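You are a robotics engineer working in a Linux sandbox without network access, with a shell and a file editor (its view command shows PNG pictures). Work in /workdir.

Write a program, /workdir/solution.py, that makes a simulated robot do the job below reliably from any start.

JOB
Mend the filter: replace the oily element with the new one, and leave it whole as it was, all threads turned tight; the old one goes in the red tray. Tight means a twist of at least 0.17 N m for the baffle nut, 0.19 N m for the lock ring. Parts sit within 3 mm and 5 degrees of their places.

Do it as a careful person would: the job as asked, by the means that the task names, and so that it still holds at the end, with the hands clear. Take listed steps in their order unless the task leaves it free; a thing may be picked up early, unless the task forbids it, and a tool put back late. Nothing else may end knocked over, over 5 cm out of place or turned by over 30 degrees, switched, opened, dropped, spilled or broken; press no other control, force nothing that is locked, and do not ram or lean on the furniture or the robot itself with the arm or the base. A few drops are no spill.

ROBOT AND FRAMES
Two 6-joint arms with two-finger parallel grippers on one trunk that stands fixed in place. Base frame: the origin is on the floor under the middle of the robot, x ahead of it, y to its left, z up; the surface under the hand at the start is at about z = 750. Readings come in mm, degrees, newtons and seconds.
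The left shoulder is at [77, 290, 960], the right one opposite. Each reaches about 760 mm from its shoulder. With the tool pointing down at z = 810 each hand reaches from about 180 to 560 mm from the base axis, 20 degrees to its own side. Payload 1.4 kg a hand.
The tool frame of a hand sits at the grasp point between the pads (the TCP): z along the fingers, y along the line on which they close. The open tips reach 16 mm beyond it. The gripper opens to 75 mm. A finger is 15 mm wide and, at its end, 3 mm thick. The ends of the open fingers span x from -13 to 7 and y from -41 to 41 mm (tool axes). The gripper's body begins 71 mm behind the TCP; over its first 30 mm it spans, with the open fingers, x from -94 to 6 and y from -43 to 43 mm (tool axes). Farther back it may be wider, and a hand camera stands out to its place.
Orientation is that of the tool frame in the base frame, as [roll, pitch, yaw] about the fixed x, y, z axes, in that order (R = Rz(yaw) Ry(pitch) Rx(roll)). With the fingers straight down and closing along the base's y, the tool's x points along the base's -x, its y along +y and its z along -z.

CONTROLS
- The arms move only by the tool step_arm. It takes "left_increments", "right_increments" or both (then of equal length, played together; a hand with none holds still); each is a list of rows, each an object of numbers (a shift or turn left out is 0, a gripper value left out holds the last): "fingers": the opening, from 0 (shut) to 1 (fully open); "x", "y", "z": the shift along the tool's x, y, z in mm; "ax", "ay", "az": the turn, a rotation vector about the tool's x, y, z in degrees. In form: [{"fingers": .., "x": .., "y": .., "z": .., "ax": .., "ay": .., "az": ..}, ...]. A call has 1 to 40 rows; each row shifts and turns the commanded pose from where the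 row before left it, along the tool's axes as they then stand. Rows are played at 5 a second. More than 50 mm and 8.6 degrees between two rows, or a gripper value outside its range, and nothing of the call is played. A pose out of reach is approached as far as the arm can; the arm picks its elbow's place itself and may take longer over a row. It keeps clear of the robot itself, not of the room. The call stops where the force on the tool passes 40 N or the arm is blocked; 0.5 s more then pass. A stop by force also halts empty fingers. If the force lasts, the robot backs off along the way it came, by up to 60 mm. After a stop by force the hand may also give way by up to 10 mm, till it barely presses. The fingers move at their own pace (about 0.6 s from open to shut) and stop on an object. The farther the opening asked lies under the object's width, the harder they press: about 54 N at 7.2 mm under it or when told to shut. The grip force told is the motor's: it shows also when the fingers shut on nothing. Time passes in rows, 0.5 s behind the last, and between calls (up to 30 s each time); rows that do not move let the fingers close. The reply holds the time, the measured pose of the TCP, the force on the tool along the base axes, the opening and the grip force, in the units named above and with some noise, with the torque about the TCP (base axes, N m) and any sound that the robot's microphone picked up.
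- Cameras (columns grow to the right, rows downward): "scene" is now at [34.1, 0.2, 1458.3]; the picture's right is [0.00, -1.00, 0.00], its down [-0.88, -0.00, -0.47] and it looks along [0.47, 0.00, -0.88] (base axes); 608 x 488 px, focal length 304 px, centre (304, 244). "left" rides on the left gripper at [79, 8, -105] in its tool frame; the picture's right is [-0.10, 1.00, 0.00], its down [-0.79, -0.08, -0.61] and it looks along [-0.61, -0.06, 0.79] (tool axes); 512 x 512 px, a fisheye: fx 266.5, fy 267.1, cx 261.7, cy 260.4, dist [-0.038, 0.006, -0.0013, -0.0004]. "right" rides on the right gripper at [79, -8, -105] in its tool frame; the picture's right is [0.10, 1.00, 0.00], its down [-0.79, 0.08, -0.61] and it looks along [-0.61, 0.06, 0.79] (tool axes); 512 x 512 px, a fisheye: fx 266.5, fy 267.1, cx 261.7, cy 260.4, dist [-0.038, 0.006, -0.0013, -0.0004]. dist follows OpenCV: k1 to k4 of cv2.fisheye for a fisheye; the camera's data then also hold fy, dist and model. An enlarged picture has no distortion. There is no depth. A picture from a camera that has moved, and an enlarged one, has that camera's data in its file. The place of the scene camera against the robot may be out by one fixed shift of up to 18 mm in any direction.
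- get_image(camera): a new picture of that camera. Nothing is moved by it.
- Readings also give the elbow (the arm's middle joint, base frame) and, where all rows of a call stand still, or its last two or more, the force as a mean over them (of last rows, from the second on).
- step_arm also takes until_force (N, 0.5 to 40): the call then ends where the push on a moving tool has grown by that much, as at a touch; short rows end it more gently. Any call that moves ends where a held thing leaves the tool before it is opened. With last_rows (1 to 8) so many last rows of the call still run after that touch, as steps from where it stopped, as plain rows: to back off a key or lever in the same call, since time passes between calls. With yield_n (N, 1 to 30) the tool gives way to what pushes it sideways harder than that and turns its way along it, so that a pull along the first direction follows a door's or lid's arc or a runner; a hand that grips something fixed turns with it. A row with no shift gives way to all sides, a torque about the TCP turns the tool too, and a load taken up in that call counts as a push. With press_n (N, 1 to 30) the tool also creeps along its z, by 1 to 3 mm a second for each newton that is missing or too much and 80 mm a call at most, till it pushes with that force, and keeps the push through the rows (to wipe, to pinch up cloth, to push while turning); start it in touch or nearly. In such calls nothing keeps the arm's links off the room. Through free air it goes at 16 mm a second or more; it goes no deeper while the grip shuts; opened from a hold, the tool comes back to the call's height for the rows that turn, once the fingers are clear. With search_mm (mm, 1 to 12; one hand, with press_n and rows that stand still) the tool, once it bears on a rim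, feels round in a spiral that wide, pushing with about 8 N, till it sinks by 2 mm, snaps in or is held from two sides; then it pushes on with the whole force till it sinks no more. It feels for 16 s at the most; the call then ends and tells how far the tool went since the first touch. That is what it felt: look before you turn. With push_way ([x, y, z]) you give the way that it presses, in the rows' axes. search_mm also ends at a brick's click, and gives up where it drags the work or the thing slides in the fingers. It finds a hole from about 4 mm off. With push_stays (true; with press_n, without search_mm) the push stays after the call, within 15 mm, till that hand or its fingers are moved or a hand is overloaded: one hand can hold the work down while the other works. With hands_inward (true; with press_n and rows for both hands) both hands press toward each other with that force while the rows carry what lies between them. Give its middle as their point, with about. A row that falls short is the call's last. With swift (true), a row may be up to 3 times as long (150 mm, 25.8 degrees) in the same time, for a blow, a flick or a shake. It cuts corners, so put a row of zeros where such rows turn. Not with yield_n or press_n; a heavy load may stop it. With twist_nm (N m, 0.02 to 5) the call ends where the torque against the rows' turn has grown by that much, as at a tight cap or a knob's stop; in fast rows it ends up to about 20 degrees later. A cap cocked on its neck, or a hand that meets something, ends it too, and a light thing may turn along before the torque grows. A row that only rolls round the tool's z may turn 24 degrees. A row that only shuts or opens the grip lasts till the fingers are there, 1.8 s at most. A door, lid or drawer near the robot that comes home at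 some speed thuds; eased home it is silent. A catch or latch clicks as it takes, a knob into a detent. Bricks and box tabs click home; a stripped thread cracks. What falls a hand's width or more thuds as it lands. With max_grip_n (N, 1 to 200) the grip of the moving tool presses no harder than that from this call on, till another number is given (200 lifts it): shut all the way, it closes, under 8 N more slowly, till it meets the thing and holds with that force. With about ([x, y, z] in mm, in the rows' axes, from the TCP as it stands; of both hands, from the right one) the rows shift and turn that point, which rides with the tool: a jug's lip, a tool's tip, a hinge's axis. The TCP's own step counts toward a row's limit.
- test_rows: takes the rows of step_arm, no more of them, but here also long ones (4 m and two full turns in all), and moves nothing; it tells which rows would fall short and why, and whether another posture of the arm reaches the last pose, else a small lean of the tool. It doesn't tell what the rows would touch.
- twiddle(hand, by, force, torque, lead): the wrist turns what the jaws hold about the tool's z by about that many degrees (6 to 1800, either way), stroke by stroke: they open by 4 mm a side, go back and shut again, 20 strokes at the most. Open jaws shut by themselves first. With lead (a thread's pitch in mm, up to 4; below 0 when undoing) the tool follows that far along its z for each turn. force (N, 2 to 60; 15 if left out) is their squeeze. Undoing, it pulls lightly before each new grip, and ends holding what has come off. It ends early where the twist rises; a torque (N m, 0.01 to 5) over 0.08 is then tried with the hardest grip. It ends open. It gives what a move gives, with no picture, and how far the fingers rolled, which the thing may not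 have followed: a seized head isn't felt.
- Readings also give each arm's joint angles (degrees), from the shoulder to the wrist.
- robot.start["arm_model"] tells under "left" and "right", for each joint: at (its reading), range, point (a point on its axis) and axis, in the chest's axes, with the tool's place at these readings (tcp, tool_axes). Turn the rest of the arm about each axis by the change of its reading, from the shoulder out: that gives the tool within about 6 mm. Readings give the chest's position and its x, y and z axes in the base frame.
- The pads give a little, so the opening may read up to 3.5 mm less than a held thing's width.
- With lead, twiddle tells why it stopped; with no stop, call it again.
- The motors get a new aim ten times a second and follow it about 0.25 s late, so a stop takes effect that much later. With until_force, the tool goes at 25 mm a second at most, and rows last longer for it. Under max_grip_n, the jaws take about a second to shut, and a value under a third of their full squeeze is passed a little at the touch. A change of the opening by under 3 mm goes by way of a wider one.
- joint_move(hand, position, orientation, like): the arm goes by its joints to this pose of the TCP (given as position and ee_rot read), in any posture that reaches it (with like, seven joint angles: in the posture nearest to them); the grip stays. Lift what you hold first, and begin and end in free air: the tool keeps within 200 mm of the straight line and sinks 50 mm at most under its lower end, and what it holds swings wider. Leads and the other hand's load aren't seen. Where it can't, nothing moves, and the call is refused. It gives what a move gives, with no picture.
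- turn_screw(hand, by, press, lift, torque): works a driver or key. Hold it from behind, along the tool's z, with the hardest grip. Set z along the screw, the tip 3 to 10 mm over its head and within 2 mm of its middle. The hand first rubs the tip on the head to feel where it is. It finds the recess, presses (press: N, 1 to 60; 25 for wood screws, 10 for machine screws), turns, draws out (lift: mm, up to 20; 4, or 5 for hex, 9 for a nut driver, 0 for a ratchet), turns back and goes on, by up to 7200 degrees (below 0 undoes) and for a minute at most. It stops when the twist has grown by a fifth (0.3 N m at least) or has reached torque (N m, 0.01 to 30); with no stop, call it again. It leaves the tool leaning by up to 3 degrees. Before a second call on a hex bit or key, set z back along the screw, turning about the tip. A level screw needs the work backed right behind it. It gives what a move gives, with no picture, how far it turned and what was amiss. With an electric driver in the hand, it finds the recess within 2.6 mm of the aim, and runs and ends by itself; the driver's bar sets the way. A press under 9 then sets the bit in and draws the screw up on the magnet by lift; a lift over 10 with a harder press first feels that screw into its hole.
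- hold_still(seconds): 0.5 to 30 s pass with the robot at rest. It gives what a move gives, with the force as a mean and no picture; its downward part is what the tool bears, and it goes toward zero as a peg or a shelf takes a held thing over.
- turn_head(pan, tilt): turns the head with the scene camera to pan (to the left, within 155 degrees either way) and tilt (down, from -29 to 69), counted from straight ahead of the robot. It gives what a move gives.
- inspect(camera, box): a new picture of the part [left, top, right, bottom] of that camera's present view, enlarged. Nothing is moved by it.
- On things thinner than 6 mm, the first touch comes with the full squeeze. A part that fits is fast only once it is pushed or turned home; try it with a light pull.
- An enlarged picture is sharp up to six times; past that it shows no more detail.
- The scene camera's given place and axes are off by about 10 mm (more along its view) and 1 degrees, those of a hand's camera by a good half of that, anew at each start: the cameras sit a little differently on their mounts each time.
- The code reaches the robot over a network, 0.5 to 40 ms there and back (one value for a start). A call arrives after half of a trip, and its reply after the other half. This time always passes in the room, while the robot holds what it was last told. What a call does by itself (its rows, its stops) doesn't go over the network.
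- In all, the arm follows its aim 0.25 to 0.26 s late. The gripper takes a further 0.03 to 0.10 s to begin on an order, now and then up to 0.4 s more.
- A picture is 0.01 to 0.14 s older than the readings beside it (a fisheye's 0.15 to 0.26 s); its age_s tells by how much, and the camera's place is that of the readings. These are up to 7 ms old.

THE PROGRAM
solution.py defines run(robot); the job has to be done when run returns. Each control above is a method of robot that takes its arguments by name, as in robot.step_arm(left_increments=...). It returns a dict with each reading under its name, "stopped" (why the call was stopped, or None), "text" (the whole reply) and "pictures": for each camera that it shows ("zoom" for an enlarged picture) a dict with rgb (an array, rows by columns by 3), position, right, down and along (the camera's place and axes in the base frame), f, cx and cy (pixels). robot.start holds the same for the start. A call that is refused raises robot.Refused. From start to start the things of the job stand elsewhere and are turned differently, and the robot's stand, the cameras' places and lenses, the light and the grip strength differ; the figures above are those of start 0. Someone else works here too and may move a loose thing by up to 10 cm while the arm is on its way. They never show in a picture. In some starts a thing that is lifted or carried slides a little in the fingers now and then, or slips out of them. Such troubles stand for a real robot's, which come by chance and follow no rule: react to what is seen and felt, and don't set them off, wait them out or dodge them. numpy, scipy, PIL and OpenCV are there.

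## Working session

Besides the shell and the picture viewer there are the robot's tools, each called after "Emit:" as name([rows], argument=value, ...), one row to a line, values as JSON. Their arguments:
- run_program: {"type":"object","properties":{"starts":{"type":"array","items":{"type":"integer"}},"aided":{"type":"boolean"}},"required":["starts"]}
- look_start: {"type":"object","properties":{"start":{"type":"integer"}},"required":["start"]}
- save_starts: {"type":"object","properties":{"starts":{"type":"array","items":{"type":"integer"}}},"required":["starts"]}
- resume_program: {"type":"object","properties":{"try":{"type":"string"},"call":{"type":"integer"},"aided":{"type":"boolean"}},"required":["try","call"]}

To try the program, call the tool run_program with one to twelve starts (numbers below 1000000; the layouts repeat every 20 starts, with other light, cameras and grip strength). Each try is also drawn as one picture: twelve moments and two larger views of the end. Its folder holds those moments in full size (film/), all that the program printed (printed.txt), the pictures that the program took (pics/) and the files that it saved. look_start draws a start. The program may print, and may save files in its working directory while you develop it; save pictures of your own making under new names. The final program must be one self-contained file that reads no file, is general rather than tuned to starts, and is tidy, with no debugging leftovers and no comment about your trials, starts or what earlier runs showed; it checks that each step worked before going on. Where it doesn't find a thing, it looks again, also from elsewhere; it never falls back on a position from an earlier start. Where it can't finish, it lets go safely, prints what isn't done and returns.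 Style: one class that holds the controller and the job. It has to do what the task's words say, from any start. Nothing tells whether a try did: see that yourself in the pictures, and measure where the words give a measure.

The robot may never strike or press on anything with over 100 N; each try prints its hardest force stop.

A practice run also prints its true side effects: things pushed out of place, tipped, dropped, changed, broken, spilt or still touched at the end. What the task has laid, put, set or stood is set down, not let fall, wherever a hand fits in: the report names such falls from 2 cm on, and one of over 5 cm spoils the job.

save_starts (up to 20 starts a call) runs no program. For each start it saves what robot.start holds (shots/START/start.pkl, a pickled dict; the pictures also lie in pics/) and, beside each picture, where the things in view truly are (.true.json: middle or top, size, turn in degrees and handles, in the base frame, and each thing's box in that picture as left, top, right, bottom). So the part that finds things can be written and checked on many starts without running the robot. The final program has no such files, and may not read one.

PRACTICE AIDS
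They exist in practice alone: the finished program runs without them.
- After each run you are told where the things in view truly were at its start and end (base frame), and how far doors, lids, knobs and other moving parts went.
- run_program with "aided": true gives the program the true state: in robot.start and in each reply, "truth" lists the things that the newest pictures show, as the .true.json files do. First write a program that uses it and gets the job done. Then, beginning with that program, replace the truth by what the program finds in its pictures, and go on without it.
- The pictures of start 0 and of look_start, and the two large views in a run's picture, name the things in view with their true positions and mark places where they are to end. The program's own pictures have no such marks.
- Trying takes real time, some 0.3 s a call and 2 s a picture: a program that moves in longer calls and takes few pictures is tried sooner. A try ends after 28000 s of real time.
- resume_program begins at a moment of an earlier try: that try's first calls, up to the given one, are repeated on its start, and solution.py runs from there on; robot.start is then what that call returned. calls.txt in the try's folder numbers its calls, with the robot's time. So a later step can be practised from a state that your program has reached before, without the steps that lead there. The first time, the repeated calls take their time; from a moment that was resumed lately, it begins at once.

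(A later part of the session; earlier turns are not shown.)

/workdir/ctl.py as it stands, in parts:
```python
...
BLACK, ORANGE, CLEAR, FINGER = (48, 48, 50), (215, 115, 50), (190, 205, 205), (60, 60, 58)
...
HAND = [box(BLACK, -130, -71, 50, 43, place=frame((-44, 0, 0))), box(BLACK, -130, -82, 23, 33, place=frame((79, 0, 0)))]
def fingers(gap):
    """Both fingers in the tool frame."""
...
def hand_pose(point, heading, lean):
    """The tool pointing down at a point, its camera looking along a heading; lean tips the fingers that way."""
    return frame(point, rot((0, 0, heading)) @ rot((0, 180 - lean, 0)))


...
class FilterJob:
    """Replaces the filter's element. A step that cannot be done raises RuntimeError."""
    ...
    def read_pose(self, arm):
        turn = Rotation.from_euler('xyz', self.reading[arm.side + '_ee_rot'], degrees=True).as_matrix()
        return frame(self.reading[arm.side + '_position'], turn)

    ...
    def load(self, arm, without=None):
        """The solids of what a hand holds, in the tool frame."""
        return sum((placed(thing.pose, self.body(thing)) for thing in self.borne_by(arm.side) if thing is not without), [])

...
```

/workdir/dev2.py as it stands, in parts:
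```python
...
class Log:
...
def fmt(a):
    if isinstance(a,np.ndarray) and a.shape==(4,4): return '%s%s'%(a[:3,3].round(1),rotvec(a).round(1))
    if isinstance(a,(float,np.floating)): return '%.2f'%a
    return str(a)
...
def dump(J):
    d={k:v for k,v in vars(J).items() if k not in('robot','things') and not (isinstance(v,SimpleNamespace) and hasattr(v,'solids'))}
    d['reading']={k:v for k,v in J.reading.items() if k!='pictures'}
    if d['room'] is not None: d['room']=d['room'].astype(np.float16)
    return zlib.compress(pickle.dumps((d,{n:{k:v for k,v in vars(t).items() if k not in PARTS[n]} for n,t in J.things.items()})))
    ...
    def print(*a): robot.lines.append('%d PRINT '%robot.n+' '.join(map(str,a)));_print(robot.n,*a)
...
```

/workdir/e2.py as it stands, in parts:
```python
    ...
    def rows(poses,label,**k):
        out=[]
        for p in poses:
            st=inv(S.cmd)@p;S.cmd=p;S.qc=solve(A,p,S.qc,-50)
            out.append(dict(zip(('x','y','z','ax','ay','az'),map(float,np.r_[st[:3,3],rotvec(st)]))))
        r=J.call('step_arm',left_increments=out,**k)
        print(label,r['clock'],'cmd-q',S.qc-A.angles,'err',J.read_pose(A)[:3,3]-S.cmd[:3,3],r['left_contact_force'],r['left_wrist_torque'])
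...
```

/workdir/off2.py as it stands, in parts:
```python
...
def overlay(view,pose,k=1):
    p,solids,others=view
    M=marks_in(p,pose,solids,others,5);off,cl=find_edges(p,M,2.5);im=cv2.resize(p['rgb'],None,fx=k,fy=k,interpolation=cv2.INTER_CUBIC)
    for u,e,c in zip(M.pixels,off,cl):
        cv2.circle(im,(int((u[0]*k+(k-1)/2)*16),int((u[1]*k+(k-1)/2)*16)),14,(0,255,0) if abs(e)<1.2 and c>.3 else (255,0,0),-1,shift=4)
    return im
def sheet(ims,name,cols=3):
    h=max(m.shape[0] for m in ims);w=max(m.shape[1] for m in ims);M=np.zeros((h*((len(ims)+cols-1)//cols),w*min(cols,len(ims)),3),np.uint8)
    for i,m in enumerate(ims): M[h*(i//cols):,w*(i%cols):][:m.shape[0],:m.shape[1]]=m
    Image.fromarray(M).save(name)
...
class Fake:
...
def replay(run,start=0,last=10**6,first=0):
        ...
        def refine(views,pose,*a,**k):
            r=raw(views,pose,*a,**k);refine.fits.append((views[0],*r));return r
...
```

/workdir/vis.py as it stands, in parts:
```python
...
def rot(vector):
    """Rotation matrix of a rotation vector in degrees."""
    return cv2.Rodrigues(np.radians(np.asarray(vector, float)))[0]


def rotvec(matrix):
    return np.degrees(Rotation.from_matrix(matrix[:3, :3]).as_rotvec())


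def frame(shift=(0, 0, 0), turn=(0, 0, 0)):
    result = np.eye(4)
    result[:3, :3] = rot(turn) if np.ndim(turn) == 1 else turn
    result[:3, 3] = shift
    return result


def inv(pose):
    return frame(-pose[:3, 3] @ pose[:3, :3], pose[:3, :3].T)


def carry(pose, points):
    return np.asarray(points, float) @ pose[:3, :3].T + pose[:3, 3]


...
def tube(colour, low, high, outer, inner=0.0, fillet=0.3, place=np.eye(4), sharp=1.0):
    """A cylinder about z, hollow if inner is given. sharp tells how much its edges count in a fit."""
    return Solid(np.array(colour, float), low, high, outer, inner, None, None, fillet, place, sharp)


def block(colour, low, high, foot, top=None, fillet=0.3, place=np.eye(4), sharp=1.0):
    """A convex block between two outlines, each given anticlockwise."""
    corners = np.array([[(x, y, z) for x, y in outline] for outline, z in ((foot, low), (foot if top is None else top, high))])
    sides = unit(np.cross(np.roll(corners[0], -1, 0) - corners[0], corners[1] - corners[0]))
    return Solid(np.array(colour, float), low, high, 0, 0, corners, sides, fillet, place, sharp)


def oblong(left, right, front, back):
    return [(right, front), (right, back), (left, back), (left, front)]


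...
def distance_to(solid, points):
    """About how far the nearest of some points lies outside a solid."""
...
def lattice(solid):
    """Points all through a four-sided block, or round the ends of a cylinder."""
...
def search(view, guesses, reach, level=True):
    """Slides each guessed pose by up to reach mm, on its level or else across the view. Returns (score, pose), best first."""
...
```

```bash
cd /workdir && cat > an21.py <<'E'
exec(open('off2.py').read())
import pickle
ims=[];ALL=[]
for s in (13,15,19,9,11,2):
    J,o=replay(f'runs/025_start{s}')
    sel=[x for x in o if x.kind=='stands']
    for x in sel:
        ALL.append((s,x.n,x.name,x.view,x.pose,x.q))
        p2,q2=refine.raw([x.view],x.pose,(10,10,3,2,2,5),(6,4,2.5,2.5))
        p3,q3=refine.raw([x.view],x.pose,(10,10,1,.03,.03,5),(6,4,2.5,2.5))
        print(s,x.n,x.name,'%.2f'%x.q,'free %.2f'%q2,fmt(inv(x.pose)@p2),'z1 %.2f'%q3,fmt(inv(x.pose)@p3))
        if x.q<.5 and len(ims)<6 and (s!=13 or len(ims)<2): ims.append(overlay(x.view,x.pose))
sheet(ims,'v/a.png')
for a in ALL:
    for k in list(a[3][0]):
        if isinstance(k,tuple): del a[3][0][k]
pickle.dump([(s,n,name,(v[0],[tuple(t) for t in v[1]],[tuple(t) for t in v[2]]),p,q) for s,n,name,v,p,q in ALL],open('stands.pkl','wb'))
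E
time python3 an21.py
```

```text
Trying again: the baffle does not stand where it was put.
Trying again: the baffle is not where it was.
Trying again: the baffle is not where it was.
Trying again: the baffle is not where it was.
Trying again: the baffle is not where it was.
Trying again: the baffle is not where it was.
Trying again: the baffle is not where it was.
replay ended RuntimeError('the baffle could not be brought to its place')
13 116 bowl 0.56 free 0.88 [-1.6 -1.4  3. ][-0.2  0.7 -0. ] z1 0.85 [-1.1 -1.1  2.6][-0.   0.   2.4]
13 209 baffle nut 0.78 free 0.89 [-1.  -1.2  1.8][-1.3  0.4 -0. ] z1 0.86 [-0.4 -0.5  0.8][-0.  0.  0.]
13 231 baffle 0.41 free 0.90 [-1.  -1.6  2.7][-0.   0.1  0. ] z1 0.62 [-0.2 -0.5  0.7][ 0. -0. -6.]
13 239 baffle 0.17 free 0.91 [-0.7 -1.5  2.3][0.1 0.2 0. ] z1 0.77 [-0.2 -0.5  0.7][ 0.  -0.  -4.8]
13 248 baffle 0.28 free 0.91 [-1.1 -1.4  2.3][-0.2  0.5 -0. ] z1 0.81 [-0.4 -0.5  0.8][ 0.  -0.   5.3]
13 257 baffle 0.38 free 0.90 [-0.8 -1.5  2.5][-0.2  0.4 -0. ] z1 0.75 [-0.3 -0.5  0.7][ 0.  -0.   5.3]
13 266 baffle 0.21 free 0.89 [-0.7 -1.5  2.3][-0.2  0.3 -0. ] z1 0.77 [-0.2 -0.5  0.7][ 0.  -0.   5.2]
13 274 baffle 0.21 free 0.91 [-1.  -1.5  2.4][-0.   0.3  0. ] z1 0.73 [-0.3 -0.5  0.7][ 0. -0.  5.]
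13 283 baffle 0.38 free 0.90 [-1.  -1.4  2.4][-0.   0.5 -0. ] z1 0.73 [-0.3 -0.4  0.7][ 0.  -0.   5.3]
Trying again: the new element is not where it was.
Trying again: the new element is not where it was.
Trying again: the new element is not where it was.
Trying again: the new element is not where it was.
Trying again: the new element is not where it was.
The baffle nut is tight: 0.45 N m at the wrist.
The lock ring is tight: 0.42 N m at the wrist.
15 110 bowl 0.68 free 0.86 [-1.2  0.3  0.9][ 0.2  0.8 -0. ] z1 0.84 [-0.9  0.2  1.1][0. 0. 0.]
15 203 baffle nut 0.83 free 0.86 [-0.5  0.5  0.7][ 1.   1.2 -0. ] z1 0.83 [ 0.1 -0.1 -0.2][ 0.  0. -0.]
15 225 baffle 0.80 free 0.92 [-0.9  0.2  1.2][ 0.2  0.3 -0. ] z1 0.92 [-0.7  0.2  1. ][ 0.  -0.   0.3]
15 268 tray 0.72 free 0.81 [ 0.   0.4 -0.2][ 0.9 -0.5  0.2] z1 0.74 [0. 0. 0.][0. 0. 0.]
15 277 oily element 0.70 free 0.79 [-1.3 -1.8  1.7][-0.1 -0.8  0.4] z1 0.76 [-0.2 -0.2  0.3][-0.  -0.  -4.8]
15 282 new element 0.49 free 0.93 [-1.2  0.8  2.2][-0.4 -0.9 -0.3] z1 0.72 [-0.3  0.2  0.5][ 0.  -0.   5.3]
15 286 new element 0.42 free 0.92 [-1.3  0.8  2.4][-0.1 -0.8 -0.2] z1 0.69 [-0.4  0.2  0.7][ 0.  -0.   5.1]
15 294 new element 0.35 free 0.93 [-1.7  0.6  2.7][ 0.1 -0.8 -0.2] z1 0.59 [-0.5  0.2  0.7][0.  0.  5.3]
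15 302 new element 0.38 free 0.93 [-1.7  0.5  2.7][ 0.  -0.9 -0.5] z1 0.59 [-0.5  0.2  0.7][0.  0.  5.1]
15 310 new element 0.29 free 0.93 [-1.6  0.5  2.6][ 0.1 -0.8 -0.3] z1 0.61 [-0.5  0.2  0.7][0.  0.  4.9]
15 318 new element 0.23 free 0.93 [-1.8  0.6  2.9][ 0.1 -0.9 -0.4] z1 0.50 [-0.4  0.3  0.7][0.  0.  5.5]
15 326 new element 0.83 free 0.93 [-0.4  0.2  0.8][-0.  -0.7 -0. ] z1 0.90 [-0.2  0.1  0.2][ 0.  -0.   3.2]
15 353 baffle 0.91 free 0.91 [ 0.4 -0.1 -0.6][ 0.1  0.4 -0. ] z1 0.92 [ 0.5 -0.1 -0.7][ 0.  0. -0.]
15 378 baffle nut 0.82 free 0.89 [-0.  -0.  -0.3][ 1.3  1.6 -0. ] z1 0.82 [ 0.4 -0.4 -0.8][0.  0.  0.2]
15 495 bowl 0.85 free 0.86 [-0.1  0.1 -0.6][ 0.2  0.8 -0. ] z1 0.86 [-0.1  0.   0.2][0.  0.  2.7]
Trying again: the fingers missed the bowl.
Trying again: the oily element is not where it was.
Trying again: the new element is not where it was.
The baffle nut is tight: 0.44 N m at the wrist.
The lock ring is tight: 0.42 N m at the wrist.
19 113 bowl 0.75 free 0.83 [-0.5  0.5  1.1][ 0.7 -0.1 -0.4] z1 0.76 [-0.1 -0.   0.3][ 0.  -0.   0.9]
19 207 baffle nut 0.83 free 0.87 [-0.6  0.4  0.7][ 0.2  1.3 -0. ] z1 0.83 [-0.1  0.1  0.1][ 0.  0. -0.]
19 227 baffle 0.81 free 0.90 [-0.9  0.1  1.2][-0.1  0.7 -0. ] z1 0.91 [-0.5  0.1  0.7][-0.  0.  0.]
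19 241 tray 0.59 free 0.60 [0.1 0.1 0.2][ 0.3  0.2 -0. ] z1 0.59 [0.2 0.  0.1][0. 0. 0.]
19 250 oily element 0.63 free 0.91 [-1.1  0.5  1.5][-0.5 -0.8  0. ] z1 0.86 [-0.7  0.3  0.9][-0.  -0.   4.8]
19 254 oily element 0.38 free 0.92 [-1.2  0.5  1.4][-0.7 -0.8  0.1] z1 0.87 [-0.9  0.5  1. ][-0.  -0.   4.3]
19 262 oily element 0.67 free 0.92 [-1.1  0.7  1.7][-0.7 -0.8  0.2] z1 0.86 [-0.7  0.5  1.2][-0. -0.  5.]
19 273 tray 0.67 free 0.72 [-0.4 -0.1 -0.6][-2.2  0.8 -0.1] z1 0.66 [-0.1 -0.2 -0.2][0.  0.  0.1]
19 282 oily element 0.53 free 0.82 [-1.5  0.6  2. ][-0.1 -1.1 -0. ] z1 0.72 [-1.   0.3  1.2][ 0.  -0.  -5.4]
19 286 new element 0.42 free 0.93 [-0.9  0.4  1.6][-0.5 -0.2  0.1] z1 0.87 [-0.4  0.3  0.7][-0.   0.   4.6]
19 294 new element 0.77 free 0.92 [-0.9  0.4  1.5][-0.7 -0.3  0.1] z1 0.88 [-0.4  0.2  0.7][-0.   0.   3.9]
19 321 baffle 0.91 free 0.90 [ 0.2 -0.2 -0.4][-0.   0.7 -0. ] z1 0.91 [ 0.3 -0.2 -0.6][0. 0. 0.]
19 346 baffle nut 0.84 free 0.89 [-0.1 -0.  -0.2][ 0.6  1.5 -0. ] z1 0.84 [ 0.4 -0.3 -0.6][0. 0. 0.]
19 456 bowl 0.76 free 0.81 [0.  0.5 0. ][ 0.6  0.  -0.1] z1 0.77 [ 0.3  0.1 -0.4][ 0. -0. -0.]
Trying again: the right hand cannot reach [ 651. -165.  842.].
replay ended RuntimeError('the right hand fell short (out of reach)')
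9 116 bowl 0.63 free 0.80 [-1.8  0.4  1.2][ 0.1  0.9 -0. ] z1 0.75 [-1.4  0.4  1.9][-0.  0.  0.]
9 211 baffle nut 0.74 free 0.80 [-0.7  0.9  1.2][1.3 1.3 0. ] z1 0.74 [ 0.1 -0.1 -0.1][0. 0. 0.]
9 231 baffle 0.91 free 0.93 [ 0.6 -0.1 -0.8][ 0.5 -0.4 -0. ] z1 0.92 [ 0.5 -0.1 -0.6][ 0. -0.  0.]
9 274 tray 0.73 free 0.73 [-0.  -0.1 -0.1][-0.1  0.1 -0. ] z1 0.76 [-0.  -0.  -0.1][-0.  0.  0.]
Trying again: the left hand fell short (out of reach).
Trying again: the left hand fell short (out of reach).
Trying again: the left hand fell short (out of reach).
Trying again: the left hand fell short (out of reach).
Trying again: the left hand fell short (out of reach).
Trying again: the left hand fell short (out of reach).
Trying again: the left hand fell short (out of reach).
replay ended RuntimeError('the new element could not be brought to its place')
11 108 bowl 0.66 free 0.83 [-1.1  0.5  1.5][-0.2  0.7 -0. ] z1 0.78 [-0.6  0.6  1.4][-0.  0.  0.]
11 201 baffle nut 0.78 free 0.80 [-0.5 -0.1  0.6][ 0.4  0.9 -0. ] z1 0.78 [-0.1 -0.   0.1][ 0.  0. -0.]
11 221 baffle 0.83 free 0.91 [-0.2  0.7  1. ][ 0.   0.7 -0. ] z1 0.90 [-0.1  0.6  0.9][-0.  0.  0.]
11 237 tray 0.64 free 0.69 [-0.2 -0.1 -0.4][-1.3  1.9 -0.2] z1 0.65 [0. 0. 0.][0. 0. 0.]
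11 246 oily element 0.79 free 0.79 [-0.2 -0.3  0.4][-0.4 -0.2  0. ] z1 0.78 [-0.1 -0.1  0.1][-0. -0. -0.]
Trying again: the left hand fell short (out of reach).
replay ended RuntimeError('the left hand fell short (out of reach)')
2 112 bowl 0.70 free 0.84 [-0.9  0.2  1.7][-0.2  0.2 -0. ] z1 0.82 [-0.7  0.3  1.5][-0.  0. -0.]
2 205 baffle nut 0.81 free 0.87 [-0.4  0.5  0.6][1.3 1.1 0. ] z1 0.82 [ 0.1 -0.2 -0.3][0. 0. 0.]
2 227 baffle 0.89 free 0.90 [-0.3  0.1  0.4][-0.1  0.3 -0. ] z1 0.90 [-0.2  0.   0.3][-0.  0. -0.]
2 241 tray 0.74 free 0.80 [ 0.  -0.9 -1.3][-3.   2.8 -0.7] z1 0.70 [-0. -0. -0.][ 0.  0. -0.]
2 250 oily element 0.69 free 0.85 [-0.7 -0.4  1.2][ 0.6 -0.9  0. ] z1 0.81 [-0.6 -0.4  0.8][ 0.  -0.  -1.8]
real	5m36.346s
user	7m1.305s
sys	0m5.730s
```

```bash
cd /workdir; for s in 11 2 9; do echo == $s; tail -n 14 runs/025_start$s/notes.txt | cut -c1-420; done
```

```text
== 11
282 631s about new element [216.3 390.3 759.1][0. 0. 0.] 0.98 TRUE [202.0, 387.0, 0.0] tilt 0 rel [-170.  133.] est rel [-169.9  138.8    0.1]
283 step_arm says: left hand out of reach, approached as far as the arm can: row 6 (row 6: the arm would meet the robot's body; short by 13.0 mm and 1.0 degrees)
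284 PRINT Trying again: the left hand fell short (out of reach).
288 640s about new element [218.5 387.9 759. ][ 0.  0. -0.] 0.48 TRUE [202.0, 387.0, 0.0] tilt 0 rel [-170.  133.] est rel [-167.8  136.4   -0. ]
291 644s about new element [216.2 389.9 759.1][0. 0. 0.] 0.98 TRUE [202.0, 387.0, 0.0] tilt 0 rel [-170.  133.] est rel [-170.1  138.3    0.1]
292 step_arm says: left hand out of reach, approached as far as the arm can: row 6 (row 6: the arm would meet the robot's body; short by 13.0 mm and 1.0 degrees)
293 PRINT Trying again: the left hand fell short (out of reach).
297 653s about new element [218.7 388.6 759. ][ 0.  0. -0.] 0.45 TRUE [202.0, 387.0, 0.0] tilt 0 rel [-170.  133.] est rel [-167.5  137.1   -0. ]
300 657s about new element [216.3 390.  759. ][0. 0. 0.] 0.98 TRUE [202.0, 387.0, 0.0] tilt 0 rel [-170.  133.] est rel [-169.9  138.5    0. ]
301 step_arm says: left hand out of reach, approached as far as the arm can: row 6 (row 6: the arm would meet the robot's body; short by 13.0 mm and 1.0 degrees)
302 PRINT Trying again: the left hand fell short (out of reach).
306 666s about new element [218.5 388.1 759. ][ 0.  0. -0.] 0.45 TRUE [202.0, 387.0, 0.0] tilt 0 rel [-170.  133.] est rel [-167.8  136.6    0. ]
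309 670s about new element [216.2 390.1 759.1][0. 0. 0.] 0.98 TRUE [202.0, 387.0, 0.0] tilt 0 rel [-170.  133.] est rel [-170.   138.6    0.1]
309 PRINT Stopped: the new element could not be brought to its place. Not done: put in the new element; put the baffle back; put the baffle nut back; tighten the baffle nut; put back the bowl with its guard and ring; tighten the lock ring.
== 2
227 554s STEP put the oily element in the red tray
232 562s filter left [-0.  -0.8  0.2][-0.  0.  0.] 0.90
232 562s level oily element [-0.  -0.  60.1][-0.   0.1 -0. ] 0.85 TRUE [310.0, 142.0, 60.0] tilt 0 rel [0. 0.]
234 566s grip oily element [-0.2 -0.8  1.5][0.1 0.2 0.1] 26.70
238 572s held oily element [-1.  -0.2 -0. ][-0.6  0.3 -0. ] 0.86 TRUE [308.0, 144.0, 132.0] tilt 0 rel [-2.  2.] est rel [ -1.5   0.5 132.9]
241 579s stands tray [455.4 -62.  759.1][ -0.    0.  134.9] 0.74 TRUE [448.0, -56.0, 0.0] tilt 0 rel [ 138. -198.] est rel [ 140.9 -197.1    0.1]
244 583s held oily element [ 0.1  0.1 -0.1][0.4 0.2 0. ] 0.81 TRUE [450.0, -57.0, 47.0] tilt 0 rel [ 140. -199.] est rel [ 140.9 -196.9   48.1]
246 587s down oily element [455.5 -62.7 764.1][   0.3   -0.1 -157.5] [5.8, -6.9, 1.3]
250 591s stands oily element [455.4 -62.1 763.1][ 0.  -0.   2.6] 0.69 TRUE [450.0, -57.0, 4.0] tilt 0 rel [ 140. -199.] est rel [ 140.9 -197.2    4.1]
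250 591s STEP put in the new element
251 step_arm says: left hand out of reach, approached as far as the arm can: row 37 (row 37: the arm would meet the robot's body; short by 7.0 mm and 0.0 degrees)
252 PRINT Trying again: the left hand fell short (out of reach).
254 step_arm says: left hand out of reach, approached as far as the arm can: row 19 (row 19: the arm would meet the robot's body; short by 2.0 mm and 4.0 degrees)
255 PRINT Stopped: the left hand fell short (out of reach). Not done: put in the new element; put the baffle back; put the baffle nut back; tighten the baffle nut; put back the bowl with its guard and ring; tighten the lock ring.
== 9
255 611s sight right [ 0.5 -1.4 -0.6][-0.2  0.1 -0. ] 0.79
255 611s calib [-1.45  0.46  0.76 -0.36  2.37  0.21] [6.4 6.4 6.8][-0.7  0.3 -0.1] [0.72 0.73 0.23 0.11 0.1  0.12]
258 615s sight right [-0.5  1.  -0.3][-0.   0.1  0.2] 0.82
258 615s calib [-1.2   0.18  0.71  0.03  2.29  0.54] [11.6  3.6  3.2][-0.7  0.1 -0.1] [0.68 0.81 0.17 0.11 0.09 0.12]
263 622s filter right [-0.6 -0.4  0.8][ 0.  -0.  -0.1] 0.82
263 622s level oily element [ 0. -0. 60.][ 0.2 -0.2 -0. ] 0.84 TRUE [488.0, 50.0, 60.0] tilt 0 rel [-1.  0.]
267 636s grip oily element [-0.5  0.   0.4][-0.  -0.1  0. ] 27.00
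271 642s held oily element [0.1 0.1 0.2][ 0.2 -0.4  0. ] 0.83 TRUE [486.0, 48.0, 129.0] tilt 0 rel [-3. -2.] est rel [ -1.5  -0.6 129.2]
274 646s stands tray [ 651.1 -162.   756.7][ -0.   -0.  134.1] 0.73 TRUE [630.0, -161.0, 0.0] tilt 0 rel [ 141. -211.] est rel [ 140.7 -214.    -2.3]
277 650s held oily element [-0.2 -0.3  0. ][-0.1 -0.1  0. ] 0.83 TRUE [634.0, -159.0, 51.0] tilt 1 rel [ 145. -209.] est rel [ 141.3 -214.3   51.2]
279 654s down oily element [ 653.7 -162.   762.7][ 0.1 -0.6 -0.4] [-8.2, -1.8, 2.0]
280 PRINT Trying again: the right hand cannot reach [ 651. -165.  842.].
283 step_arm says: right hand out of reach, approached as far as the arm can: row 28 (row 28: the arm would meet the robot's body; short by 27.0 mm and 3.0 degrees)
284 PRINT Stopped: the right hand fell short (out of reach). Not done: put the oily element in the red tray; put in the new element; put the baffle back; put the baffle nut back; tighten the baffle nut; put back the bowl with its guard and ring; tighten the lock ring.
```

```bash
cd /workdir && python3 - <<'E'
import pickle,numpy as np
np.set_printoptions(precision=1,suppress=True,linewidth=200)
for s in (11,2,9):
    L=pickle.load(open(f'runs/025_start{s}/log.pkl','rb'))
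    for i,(n,k,r,t) in enumerate(L):
        if 'out of reach' in r.get('text',''):
            side='left' if 'left_increments' in k else 'right'
            print(s,i,len(k[side+'_increments']),r[side+'_position'],r[side+'_ee_rot'],r[side+'_joint angles'],r[side+'_elbow'])
print(L[0][2]['arm_model'])
E
```

```text
11 247 35 [203.2, 383.5, 838.0] [177.3, 13.1, -110.0] [-29.4, -15.6, 0.0, 150.7, 36.7, 100.6, 40.2] [15.7, 273.8, 1212.1]
11 256 10 [198.8, 365.8, 878.2] [177.5, 9.7, -108.6] [-27.4, -21.2, 0.0, 144.2, 51.7, 98.5, 43.8] [-7.6, 263.5, 1205.3]
11 265 10 [199.7, 367.0, 878.5] [178.0, 10.0, -107.8] [-27.9, -21.5, 0.0, 144.3, 51.5, 98.4, 44.0] [-8.8, 265.9, 1207.4]
11 274 10 [198.9, 366.8, 878.9] [177.8, 9.7, -107.9] [-27.9, -21.3, 0.0, 144.1, 51.7, 98.3, 43.9] [-7.5, 260.5, 1205.8]
11 283 10 [199.5, 367.8, 878.3] [177.8, 9.8, -107.7] [-28.1, -21.1, 0.0, 144.1, 51.5, 98.4, 44.0] [-6.0, 265.4, 1205.6]
11 292 10 [199.5, 367.7, 879.1] [177.8, 9.9, -107.8] [-28.0, -21.2, 0.0, 143.9, 51.7, 98.5, 44.0] [-8.0, 265.3, 1208.0]
11 301 10 [198.7, 367.6, 878.4] [177.8, 10.0, -108.0] [-28.0, -21.5, 0.0, 144.3, 51.5, 98.5, 43.7] [-11.3, 266.9, 1208.1]
2 251 39 [203.9, 263.4, 839.3] [-178.0, 12.4, 94.2] [16.2, -19.1, 0.0, 152.4, 44.2, 77.7, -69.6] [-3.8, 317.3, 1211.5]
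2 254 22 [153.9, 273.3, 956.1] [-178.1, 4.5, 159.6] [14.5, -34.1, 0.0, 133.3, 76.6, 87.7, -5.9] [-63.3, 332.8, 1177.4]
9 283 33 [43.9, 9.6, 968.5] [176.7, 10.0, -84.4] [91.4, 8.8, 0.0, 96.9, 64.6, 86.0, -4.2] [59.3, -240.3, 1222.3]
{'left': {'at': [27.82, 10.1, 0.0, 91.21, 78.45, 89.5, 27.73], 'range': [[-148.0, 173.0], [-88.0, 118.0], [0.0, 0.0], [2.0, 175.0], [-88.0, 88.0], [2.0, 178.0], [-118.0, 118.0]], 'point': [[60.0, 300.0, -40.9], [77.7, 290.6, 0.0], [77.7, 290.6, 0.0], [118.6, 269.0, 259.9], [341.5, 151.4, 270.7], [376.7, 132.8, 196.8], [341.8, 150.9, 161.4]], 'axis': [[0.0, 0.0, -1.0], [0.4667, 0.8844, 0.0], [0.0, 0.0, 0.0], [0.4667, 0.8844, 0.0], [0.4667, 0.8844, 0.0], [0.8844, -0.4667, 0.0042], [0.0004, 0.0097, 1.0]], 'slides': [False, False, False, False, False, False, False], 'tcp': [297.7, 149.7, 30.4], 'tool_axes': [[-1.0, 0.0017, 0.0004], [0.0017, 1.0, -0.0097], [-0.0004, -0.0097, -1.0]]}, 'right': {'at': [41.96, 13.06, 0.0, 81.75, 84.88, 90.37, 41.8], 'range': [[-148.0, 173.0], [-88.0, 118.0], [0.0, 0.0], [2.0, 175.0], [-88.0, 88.0], [2.0, 178.0], [-118.0, 118.0]], 'point': [[60.0, -300.0, -40.9], [74.9, -286.6, 0.0], [74.9, -286.6, 0.0], [119.2, -246.7, 257.2], [304.5, -80.1, 296.4], [334.2, -53.5, 222.6], [305.1, -79.9, 187.1]], 'axis': [[0.0, 0.0, 1.0], [-0.6686, 0.7437, 0.0], [0.0, 0.0, 0.0], [-0.6686, 0.7437, 0.0], [-0.6686, 0.7437, 0.0], [-0.7436, -0.6686, -0.0055], [0.0084, -0.0011, -1.0]], 'slides': [False, False, False, False, False, False, False], 'tcp': [262.2, -80.2, 55.8], 'tool_axes': [[-1.0, -0.0028, -0.0084], [-0.0027, 1.0, -0.0011], [0.0084, -0.0011, -1.0]]}}
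```

```bash
cd /workdir && cat > x1.py <<'E'

def run(robot):
    import pickle,itertools
    J=FilterJob(robot);arm=J.arms['left'];out=[]
    P0=J.read_pose(arm)
    for b,z,sw,lean in itertools.product((-60,-30,0,30),(775,830,880,930,980),(0,50,-50,100,-100),(-20,-8,0,12)):
        cur=P0;rows=[];rs=list(range(250,109,-10))
        for r in rs:
            p=hand_pose(np.array([60,300,z])+r*rot((0,0,b))[:,0],b+sw,lean)
            st=inv(cur)@p;cur=p
            rows.append(dict(zip(('x','y','z','ax','ay','az'),np.r_[st[:3,3],rotvec(st)].tolist())))
        try: rep=robot.test_rows(left_increments=rows);t=rep['text']
        except robot.Refused as e: t='REFUSED '+str(e)
        out.append((b,z,sw,lean,t))
    pickle.dump(out,open('map.pkl','wb'));print(out[0],out[203],list(rep.keys()))
E
cat vis.py ctl.py x1.py > solution.py
```

```text
(no output)
```

Emit:
run_program(starts=[2], aided=true)

```text
start 2: the program ran to its end; ended at 12 s after 400 calls; force stops 0; side effects: none; picture: runs/026_start2/film.png
truly, at the start (base frame, mm): filter head middle [310.0, 142.0, 812.0], turned -42.0 degrees; new element middle [209.0, 258.0, 772.0], turned 43.0 degrees; baffle middle [310.0, 142.0, 849.0], turned -42.0 degrees; filter bowl middle [310.0, 142.0, 843.0], turned -42.0 degrees; bowl guard middle [310.0, 142.0, 838.0], turned -42.0 degrees; baffle nut middle [310.0, 142.0, 859.0], turned -42.0 degrees; lock ring middle [310.0, 142.0, 813.0], turned -42.0 degrees; red tray top [448.0, -56.0, 763.0], turned -45.0 degrees; filter kit board middle [329.0, 135.0, 757.0], turned -45.0 degrees; scrap tray middle [448.0, -56.0, 771.0], turned -45.0 degrees; air filter leaflet middle [509.0, 410.0, 883.0], turned -45.0 degrees
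truly, at the end (base frame, mm): filter head middle [310.0, 142.0, 812.0], turned -42.0 degrees; new element middle [209.0, 258.0, 772.0], turned 43.0 degrees; baffle middle [310.0, 142.0, 849.0], turned -42.0 degrees; filter bowl middle [310.0, 142.0, 843.0], turned -42.0 degrees; bowl guard middle [310.0, 142.0, 838.0], turned -42.0 degrees; baffle nut middle [310.0, 142.0, 859.0], turned -42.0 degrees; lock ring middle [310.0, 142.0, 813.0], turned -42.0 degrees; red tray top [448.0, -56.0, 763.0], turned -45.0 degrees; filter kit board middle [329.0, 135.0, 757.0], turned -45.0 degrees; scrap tray middle [448.0, -56.0, 771.0], turned -45.0 degrees; air filter leaflet middle [509.0, 410.0, 883.0], turned -45.0 degrees
(-60, 775, 0, -20, 'left hand would fall short: row 1, 2, 3, 4, 5, 6, 7, 8, 9, 10, 11, 12, 13, 14, 15 (row 1: the arm would meet the other arm; short by 171.0 mm and 36.0 degrees; no clear posture reaches the last pose from here)') (0, 775, 0, 12, "left hand would fall short: row 6, 7, 8, 10, 11, 12, 13, 14, 15 (row 6: the arm would meet the robot's body; short by 11.0 mm and 0.0 degrees; no clear posture reaches the last pose from here)") ['stopped', 'text', 'left hand would fall short', 'truth', 'pictures']
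```

```bash
cd /workdir && python3 - <<'E'
import pickle,re
M=pickle.load(open('runs/026_start2/map.pkl','rb'))
rs=list(range(250,109,-10))
D={}
for b,z,sw,lean,t in M:
    m=re.search(r'short: row ([\d, ]+) \(row \d+: ([^;]*)',t)
    if not m: D[b,z,sw,lean]='  ok'
    else:
        rows=[int(x) for x in m.group(1).split(',')]
        why={'the arm would meet the other arm':'O',"the arm would meet the robot's body":'B'}.get(m.group(2),'J')
        D[b,z,sw,lean]='%3d%s'%(rs[rows[0]-1],why)
for b in (-60,-30,0,30):
    print('bearing',b,' cols: swing 0,50,-50,100,-100 x lean -20,-8,0,12')
    for z in (775,830,880,930,980):
        print(z,' | '.join(' '.join(D[b,z,sw,l] for l in (-20,-8,0,12)) for sw in (0,50,-50,100,-100)))
print({re.sub(r'[\d.]+','',t.split('(')[-1]) for *_,t in M})
E
```

```text
bearing -60  cols: swing 0,50,-50,100,-100 x lean -20,-8,0,12
775 250O 250O 250O 250O | 250O 250O 250O 250O | 250O 250O 250O 250O | 250B 250B 250O 250O | 250O 250O 250O 250O
830 250O 250O 250O 250O | 250O 250O 250O 250O | 250O 250O 250O 250O | 250B 250O 250O 250O | 250O 250O 250O 250O
880 250O 250O 250O 250O | 250O 250O 250O 250O | 250O 250O 250O 250O | 130B 250O 250O 250O | 250O 250O 250O 250O
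930 250O 250O 250O 250O | 250O 250O 250O 250O | 250O 250O 250O 250O | 250O 250O 250O 250O | 250O 250O 250O 250O
980 250O 250O 250O 250O | 250O 250O 250O 250O | 250O 250O 250O 250O | 250O   ok   ok 110J | 250O 250O 250O 250O
bearing -30  cols: swing 0,50,-50,100,-100 x lean -20,-8,0,12
775 140B 150B 150B 220B | 130B 140B 140B 230B | 250O 250O 190B 190B | 180B 180B 180B 190B | 250O 250O 240B 230B
830 250O 140B 160B 180B | 140B 140B 140B 150B | 250O 250O 250O 180B | 170B 170B 170B 170B | 250O 250O 250O 180B
880 110B 140B 150B 180B |   ok   ok   ok 120B | 250O 250O 250O 110B | 120B 120B 130B 130B | 250O 250O 250O 130B
930 250O 250O 110B 150B |   ok   ok   ok 110B | 250O 250O 250O 110B | 120B 120B 120B 110B | 250O 250O 250O 110B
980 250J 240O 240O   ok | 110J   ok   ok   ok | 250O 250O 250O   ok | 110J   ok   ok 110J | 250O 250O 250O 110J
bearing 0  cols: swing 0,50,-50,100,-100 x lean -20,-8,0,12
775   ok 120B 140B 200B | 140B 140B 150B 160B | 140B 140B 150B 160B | 180B 180B 170B 170B | 180B 180B 170B 170B
830 120B 140B 160B 180B | 140B 140B 140B 140B | 140B 140B 140B 140B | 180B 160B 150B 150B | 180B 160B 150B 150B
880 110B 140B 150B 180B |   ok   ok   ok 120B |   ok   ok   ok 110B | 120B 130B 130B 130B | 120B 120B 120B 130B
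930   ok   ok 110B 150B |   ok   ok   ok 110B |   ok   ok   ok 110B | 120B 120B 120B 120B | 110B 110B 120B 120B
980 250J   ok   ok   ok | 110J   ok   ok   ok | 110J   ok   ok   ok | 110J   ok   ok 110J | 110J   ok   ok 110J
bearing 30  cols: swing 0,50,-50,100,-100 x lean -20,-8,0,12
775 140B 150B 150B 220B | 180B 180B 190B 190B | 130B 140B 150B 160B | 220B 220B 220B 220B | 180B 180B 180B 190B
830 150B 150B 160B 180B | 170B 170B 170B 180B | 140B 140B 140B 150B | 220B 200B 190B 180B | 170B 170B 170B 170B
880 110B 140B 150B 180B |   ok   ok   ok 110B |   ok   ok   ok 120B | 120B 130B 130B 130B | 120B 120B 120B 130B
930   ok   ok 110B 150B |   ok   ok   ok 110B |   ok   ok   ok 110B | 120B 120B 120B 120B | 110B 110B 120B 120B
980 250J   ok   ok   ok | 110J   ok   ok   ok | 110J   ok   ok   ok | 110J   ok   ok 110J | 110J   ok   ok 110J
{"row : the arm would meet the robot's body; short by  mm and  degrees; no clear posture reaches the last pose from here)", 'row : the arm would meet the other arm; short by  mm and  degrees; no clear posture reaches the last pose from here; it does with the tool turned by [-, , -] degrees about the base axes)', "row : the arm would meet the robot's body; short by  mm and  degrees; no clear posture reaches the last pose from here; it does with the tool turned by [-, , -] degrees about the base axes)", 'row : the arm would meet the other arm; short by  mm and  degrees; no clear posture reaches the last pose from here)', ' is at the shoulder); short by  mm and  degrees; no clear posture reaches the last pose from here; it does with the tool turned by [-, , ] degrees about the base axes)', "row : the arm would meet the robot's body; short by  mm and  degrees; no clear posture reaches the last pose from here; it does with the tool turned by [, ,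 ] degrees about the base axes)", ' is at the shoulder); short by  mm and  degrees; no clear posture reaches the last pose from here; it does with the tool turned by [, -, ] degrees about the base axes)', "row : the arm would meet the robot's body; short by  mm and  degrees; no clear posture reaches the last pose from here; it does with the tool turned by [-, , ] degrees about the base axes)", "row : the arm would meet the robot's body; short by  mm and  degrees; no clear posture reaches the last pose from here; it does with the tool turned by [-, -, -] degrees about the base axes)", 'row : the arm would meet the other arm; short by  mm and  degrees; another posture of the arm reaches the last pose)', 'row : the arm would meet the other arm; short by  mm and  degrees; no clear posture reaches the last pose from here; it does with the tool turned by [-, -, -] degrees about the base axes)', ' is at the shoulder); short by  mm and  degrees; no clear posture reaches the last pose from here; it does with the tool turned by [, -, -] degrees about the base axes)', "row : the arm would meet the robot's body; short by  mm and  degrees; no clear posture reaches the last pose from here; it does with the tool turned by [, , -] degrees about the base axes)", ' is at the shoulder); short by  mm and  degrees; no clear posture reaches the last pose from here; it does with the tool turned by [-, -, ] degrees about the base axes)', 'row : the arm would meet the other arm; short by  mm and  degrees; no clear posture reaches the last pose from here; it does with the tool turned by [-, , ] degrees about the base axes)', 'row : the arm would meet the other arm; short by  mm and  degrees; no clear posture reaches the last pose from here; it does with the tool turned by [, , -] degrees about the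 base axes)', ' is at the shoulder); short by  mm and  degrees; no clear posture reaches the last pose from here; it does with the tool turned by [-, -, -] degrees about the base axes)', 'row : the arm would meet the other arm; short by  mm and  degrees; no clear posture reaches the last pose from here; it does with the tool turned by [, -, ] degrees about the base axes)', 'every row is in reach', 'row : the arm would meet the other arm; short by  mm and  degrees; no clear posture reaches the last pose from here; it does with the tool turned by [, -, -] degrees about the base axes)', 'row : the arm would meet the other arm; short by  mm and  degrees; no clear posture reaches the last pose from here; it does with the tool turned by [, , ] degrees about the base axes)', ' is at the shoulder); short by  mm and  degrees; no clear posture reaches the last pose from here; it does with the tool turned by [, , ] degrees about the base axes)'}
```

```bash
cd /workdir && cat > an22.py <<'E'
exec(open('vis.py').read()+open('ctl.py').read())
import pickle,re,itertools
M=pickle.load(open('runs/026_start2/map.pkl','rb'))
rs=list(range(250,109,-10))
S=[]
for b,z,sw,lean,t in M:
    m=re.search(r'short: row ([\d, ]+) \(row \d+: ([^;]*)',t)
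    if m and ('body' not in m.group(2) or m.group(1).startswith('1,')): continue
    k=int(m.group(1).split(',')[0])-1 if m else len(rs)
    P=lambda r:hand_pose(np.array([60,300,z])+r*rot((0,0,b))[:,0],b+sw,lean)
    S.append(((b,z,sw,lean),P(rs[k-1]),P(rs[k]) if m else None))
out=np.vstack([lattice(s) for s in HAND+fingers(75)])
def d(p,B): 
    return min(distance_to(s,carry(p,out)) for s in B)
best=[]
for X,Z,R,H in itertools.product((125,130,135,140,145),(835,845,855,865),(45,50,55,60),(980,1000,1020)):
    B=[block(BLACK,700,Z,oblong(-400,X,-600,600)),tube(BLACK,700,H,R,place=frame((60,300,0)))]
    e=[max(0,-d(a,B))**2+(max(0,d(f,B))**2 if f is not None else 0) for _,a,f in S[::3]]
    best.append((np.mean(e),X,Z,R,H))
best.sort();print(best[:6])
_,X,Z,R,H=best[0]
B=[block(BLACK,700,Z,oblong(-400,X,-600,600)),tube(BLACK,700,H,R,place=frame((60,300,0)))]
for k,a,f in S:
    if d(a,B)<-8 or (f is not None and d(f,B)>4): print(k,round(d(a,B)),f is not None and round(d(f,B)))
E
time python3 an22.py
```

```text
[(np.float64(46.4664850614976), 145, 865, 55, 1000), (np.float64(46.78429315440628), 145, 865, 55, 1020), (np.float64(46.83655956620623), 145, 865, 50, 1000), (np.float64(46.83655956620623), 145, 865, 50, 1020), (np.float64(49.64178893797641), 145, 865, 55, 980), (np.float64(50.88649941970717), 145, 865, 60, 980)]
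(-30, 775, 0, -20) 7 6
(-30, 775, -50, 0) 23 14
(-30, 775, -50, 12) 21 12
(-30, 775, 100, -20) 23 15
(-30, 775, 100, -8) 18 9
(-30, 775, 100, 0) 14 5
(-30, 775, 100, 12) 15 6
(-30, 775, -100, 0) 31 22
(-30, 775, -100, 12) 31 22
(-30, 830, 50, -20) 21 12
(-30, 830, 50, -8) 24 15
(-30, 830, 50, 0) 19 11
(-30, 830, 50, 12) 19 11
(-30, 830, -50, 12) 19 11
(-30, 830, 100, -20) 19 11
(-30, 830, 100, -8) 16 9
(-30, 830, 100, 0) 14 9
(-30, 830, 100, 12) 11 7
(-30, 830, -100, 12) 15 6
(-30, 930, 0, 0) 12 12
(-30, 930, 0, 12) -11 -11
(0, 775, 0, -20) -12 False
(0, 775, 0, -8) -14 -24
(0, 775, 50, -20) 13 9
(0, 775, 50, 12) -15 -25
(0, 775, -50, -20) 13 9
(0, 775, -50, 12) -15 -25
(0, 775, 100, -20) 24 14
(0, 775, 100, -8) 26 16
(0, 775, 100, 0) 17 7
(0, 775, 100, 12) 20 10
(0, 775, -100, -20) 24 14
(0, 775, -100, -8) 26 16
(0, 775, -100, 0) 17 7
(0, 775, -100, 12) 20 10
(0, 830, 50, -20) 25 16
(0, 830, 50, -8) 20 10
(0, 830, 50, 0) 16 9
(0, 830, 50, 12) 11 7
(0, 830, -50, -20) 25 16
(0, 830, -50, -8) 20 10
(0, 830, -50, 0) 16 9
(0, 830, -50, 12) 11 7
(0, 830, 100, -20) 24 14
(0, 830, 100, -8) 13 6
(0, 830, 100, 0) 9 6
(0, 830, 100, 12) 15 7
(0, 830, -100, -20) 24 14
(0, 830, -100, -8) 13 6
(0, 830, -100, 0) 9 6
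(0, 830, -100, 12) 15 7
(0, 880, 100, -8) 11 4
(0, 930, 0, 0) 12 12
(0, 930, 0, 12) -11 -11
(30, 775, 0, -20) 7 6
(30, 775, 50, -20) 18 9
(30, 775, 50, -8) 16 7
(30, 775, 50, 0) 23 14
(30, 775, 50, 12) 21 12
(30, 775, -50, 12) -31 -31
(30, 775, 100, 0) 13 5
(30, 775, 100, 12) 22 14
(30, 775, -100, -20) 23 15
(30, 775, -100, -8) 18 9
(30, 775, -100, 0) 14 5
(30, 775, -100, 12) 15 6
(30, 830, 0, -20) 24 16
(30, 830, 0, -8) 16 6
(30, 830, 50, -20) 15 8
(30, 830, 50, -8) 13 7
(30, 830, 50, 0) 12 9
(30, 830, 50, 12) 19 11
(30, 830, -50, -20) 21 12
(30, 830, -50, -8) 24 15
(30, 830, -50, 0) 19 11
(30, 830, -50, 12) 19 11
(30, 830, 100, 0) 9 9
(30, 830, 100, 12) 15 6
(30, 830, -100, -20) 19 11
(30, 830, -100, -8) 16 9
(30, 830, -100, 0) 14 9
(30, 830, -100, 12) 11 7
(30, 930, 0, 0) 12 12
(30, 930, 0, 12) -11 -11
real	0m4.522s
user	0m4.542s
sys	0m0.088s
```

View /workdir/runs/025_start11/film.png

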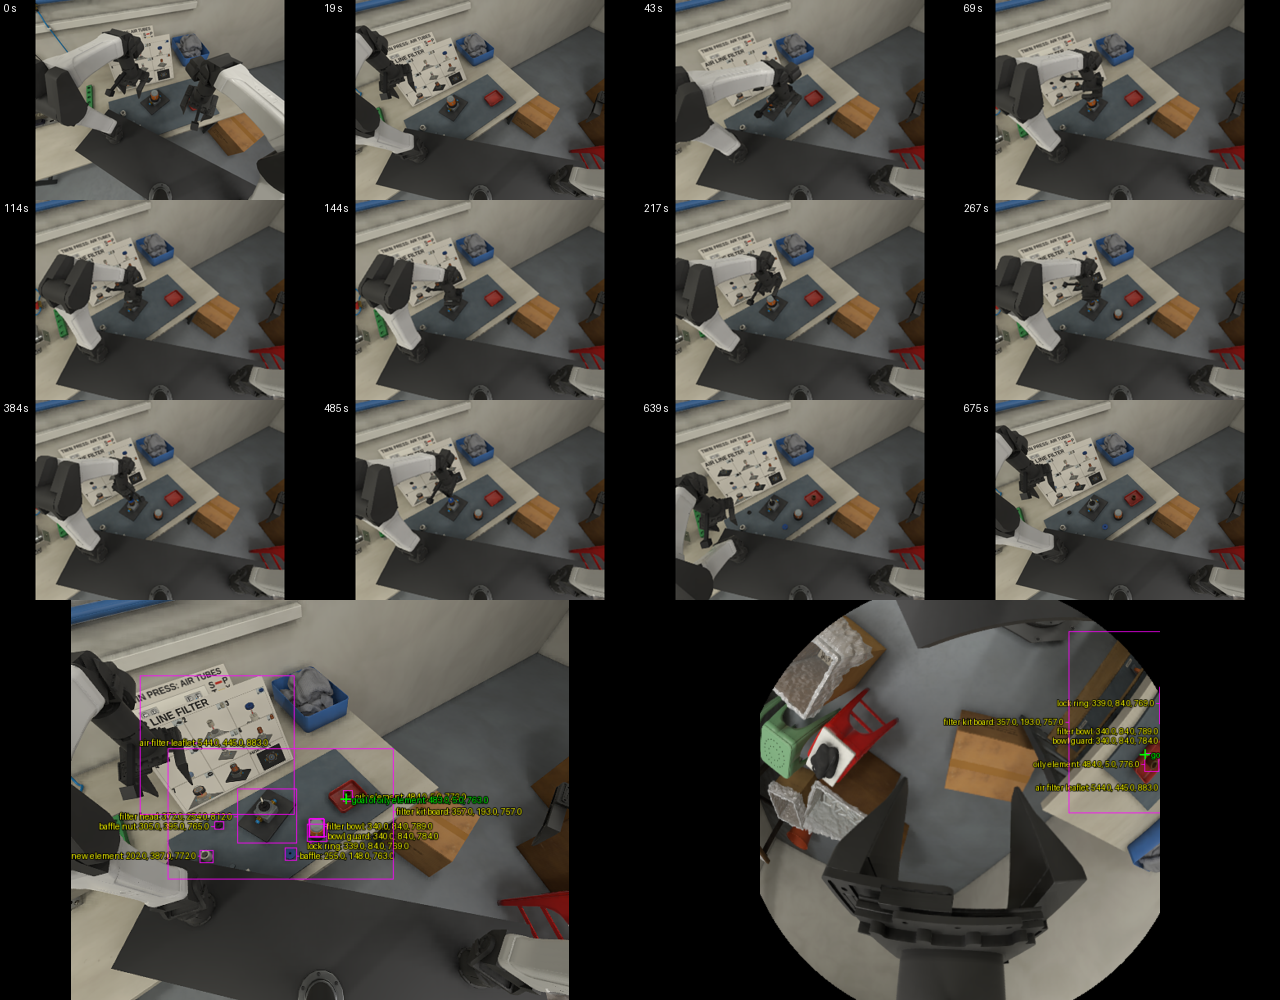

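```bash
cd /workdir; grep -n -B3 -A8 "missed the bowl" runs/025_start19/notes.txt | cut -c1-200; python3 - <<'E'
import pickle,numpy as np
np.set_printoptions(precision=1,suppress=True,linewidth=200)
L=pickle.load(open(f'runs/025_start19/log.pkl','rb'))
for i in range(88,106):
    n,k,r,t=L[i]
    if 'left_position' in r: print(i,n,len(k.get('left_increments',[])),r['left_position'],r['left_finger_gap'],r['left_gripper_force'],r['left_contact_force'],r['clock'])
    else: print(i,n,[(t['name'],t['centre'],t['tilt']) for t in r.get('truth',[]) if t['name'] in('filter bowl','bowl guard','lock ring')])
E
```

```text
31-82 210s STEP take off the bowl with its guard and ring
32-87 216s filter left [-0.8 -0.9 -0.9][-0.   0.   0.1] 0.85
33-87 216s level bowl [-0.  0. 54.][0.  0.1 0. ] 0.82 TRUE [435.0, 263.0, 54.0] tilt 0 rel [0. 0.]
34:89 PRINT Trying again: the fingers missed the bowl.
35-93 224s filter left [-0.5  0.6  1.2][-0. -0.  0.] 0.73
36-93 224s level bowl [-0.   0.  53.8][-0.2 -0.5  0. ] 0.75 TRUE [435.0, 263.0, 54.0] tilt 0 rel [0. 0.]
37-98 230s filter left [ 0.5 -0.1 -0.9][-0. -0. -0.] 0.76
38-98 230s level bowl [-0.   0.  54.8][-0.7 -0.3 -0. ] 0.75 TRUE [435.0, 263.0, 54.0] tilt 0 rel [0. 0.]
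39-100 234s grip bowl [-0.6 -0.1 -0.4][ 0.1  0.1 -0.3] 40.60
40-104 241s held bowl [-1.1 -0.5 -0.1][ 0.3  1.1 -0. ] 0.74 TRUE [430.0, 264.0, 127.0] tilt 1 rel [-5.  1.] est rel [ -2.1  -0.5 128.3]
41-107 246s held bowl [ 0.2 -0.  -0. ][ 0. -0. -0.] 0.76 TRUE [310.0, 390.0, 37.0] tilt 0 rel [-125.  127.] est rel [-124.5  126.6   38.7]
42-109 250s down bowl [312.7 384.1 760.8][  0.4   0.4 144.8] [-2.3, -0.5, 7.3]
88 step_arm 8 [433.9, 260.1, 880.4] 66.1 0.1 [0.2, 0.4, 2.0] 218.3
89 step_arm 1 [432.9, 259.5, 877.2] 44.9 22.9 [-1.3, 0.9, 0.4] 219.8
90 step_arm 1 [432.9, 259.5, 877.2] 74.4 0.1 [-2.8, 0.7, 0.1] 220.7
91 step_arm 6 [430.7, 259.3, 899.0] 74.4 0.0 [-0.1, 0.3, -2.1] 222.4
92 hold_still 0 [430.8, 259.3, 899.1] 74.4 0.2 [-0.4, 0.9, -1.9] 223.5
93 inspect [('filter bowl', [435.0, 263.0, 843.0], 0), ('bowl guard', [435.0, 262.0, 838.0], 0), ('lock ring', [435.0, 263.0, 819.0], 0)]
94 step_arm 6 [431.3, 261.7, 958.9] 74.4 0.0 [-0.4, -0.3, -2.2] 225.8
95 step_arm 1 [431.8, 262.2, 959.8] 66.4 0.0 [2.3, -1.0, -0.3] 226.8
96 step_arm 9 [433.4, 263.4, 903.2] 66.4 0.0 [0.1, 0.4, 1.3] 229.1
97 hold_still 0 [433.3, 263.4, 903.1] 66.4 0.0 [-0.5, -0.8, 1.9] 230.1
98 inspect [('filter bowl', [435.0, 263.0, 843.0], 0), ('bowl guard', [435.0, 262.0, 838.0], 0), ('lock ring', [435.0, 263.0, 819.0], 0)]
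99 step_arm 7 [434.2, 262.8, 881.3] 66.4 0.1 [-1.0, 0.0, 1.6] 232.7
100 step_arm 1 [434.6, 262.7, 881.3] 40.6 22.6 [-0.7, -0.9, 1.6] 234.4
101 step_arm 6 [433.6, 262.7, 891.3] 40.6 22.5 [1.1, -1.4, -2.8] 236.1
102 step_arm 15 [430.7, 263.3, 955.2] 40.6 22.8 [0.6, -0.6, -3.0] 239.6
103 hold_still 0 [430.8, 263.3, 955.3] 40.6 22.2 [0.0, -0.2, -2.1] 240.6
104 inspect [('filter bowl', [430.0, 264.0, 916.0], 1), ('bowl guard', [431.0, 264.0, 911.0], 1), ('lock ring', [431.0, 264.0, 886.0], 1)]
105 step_arm 18 [310.4, 393.9, 865.5] 40.6 22.8 [-0.4, -0.2, 0.6] 245.1
```

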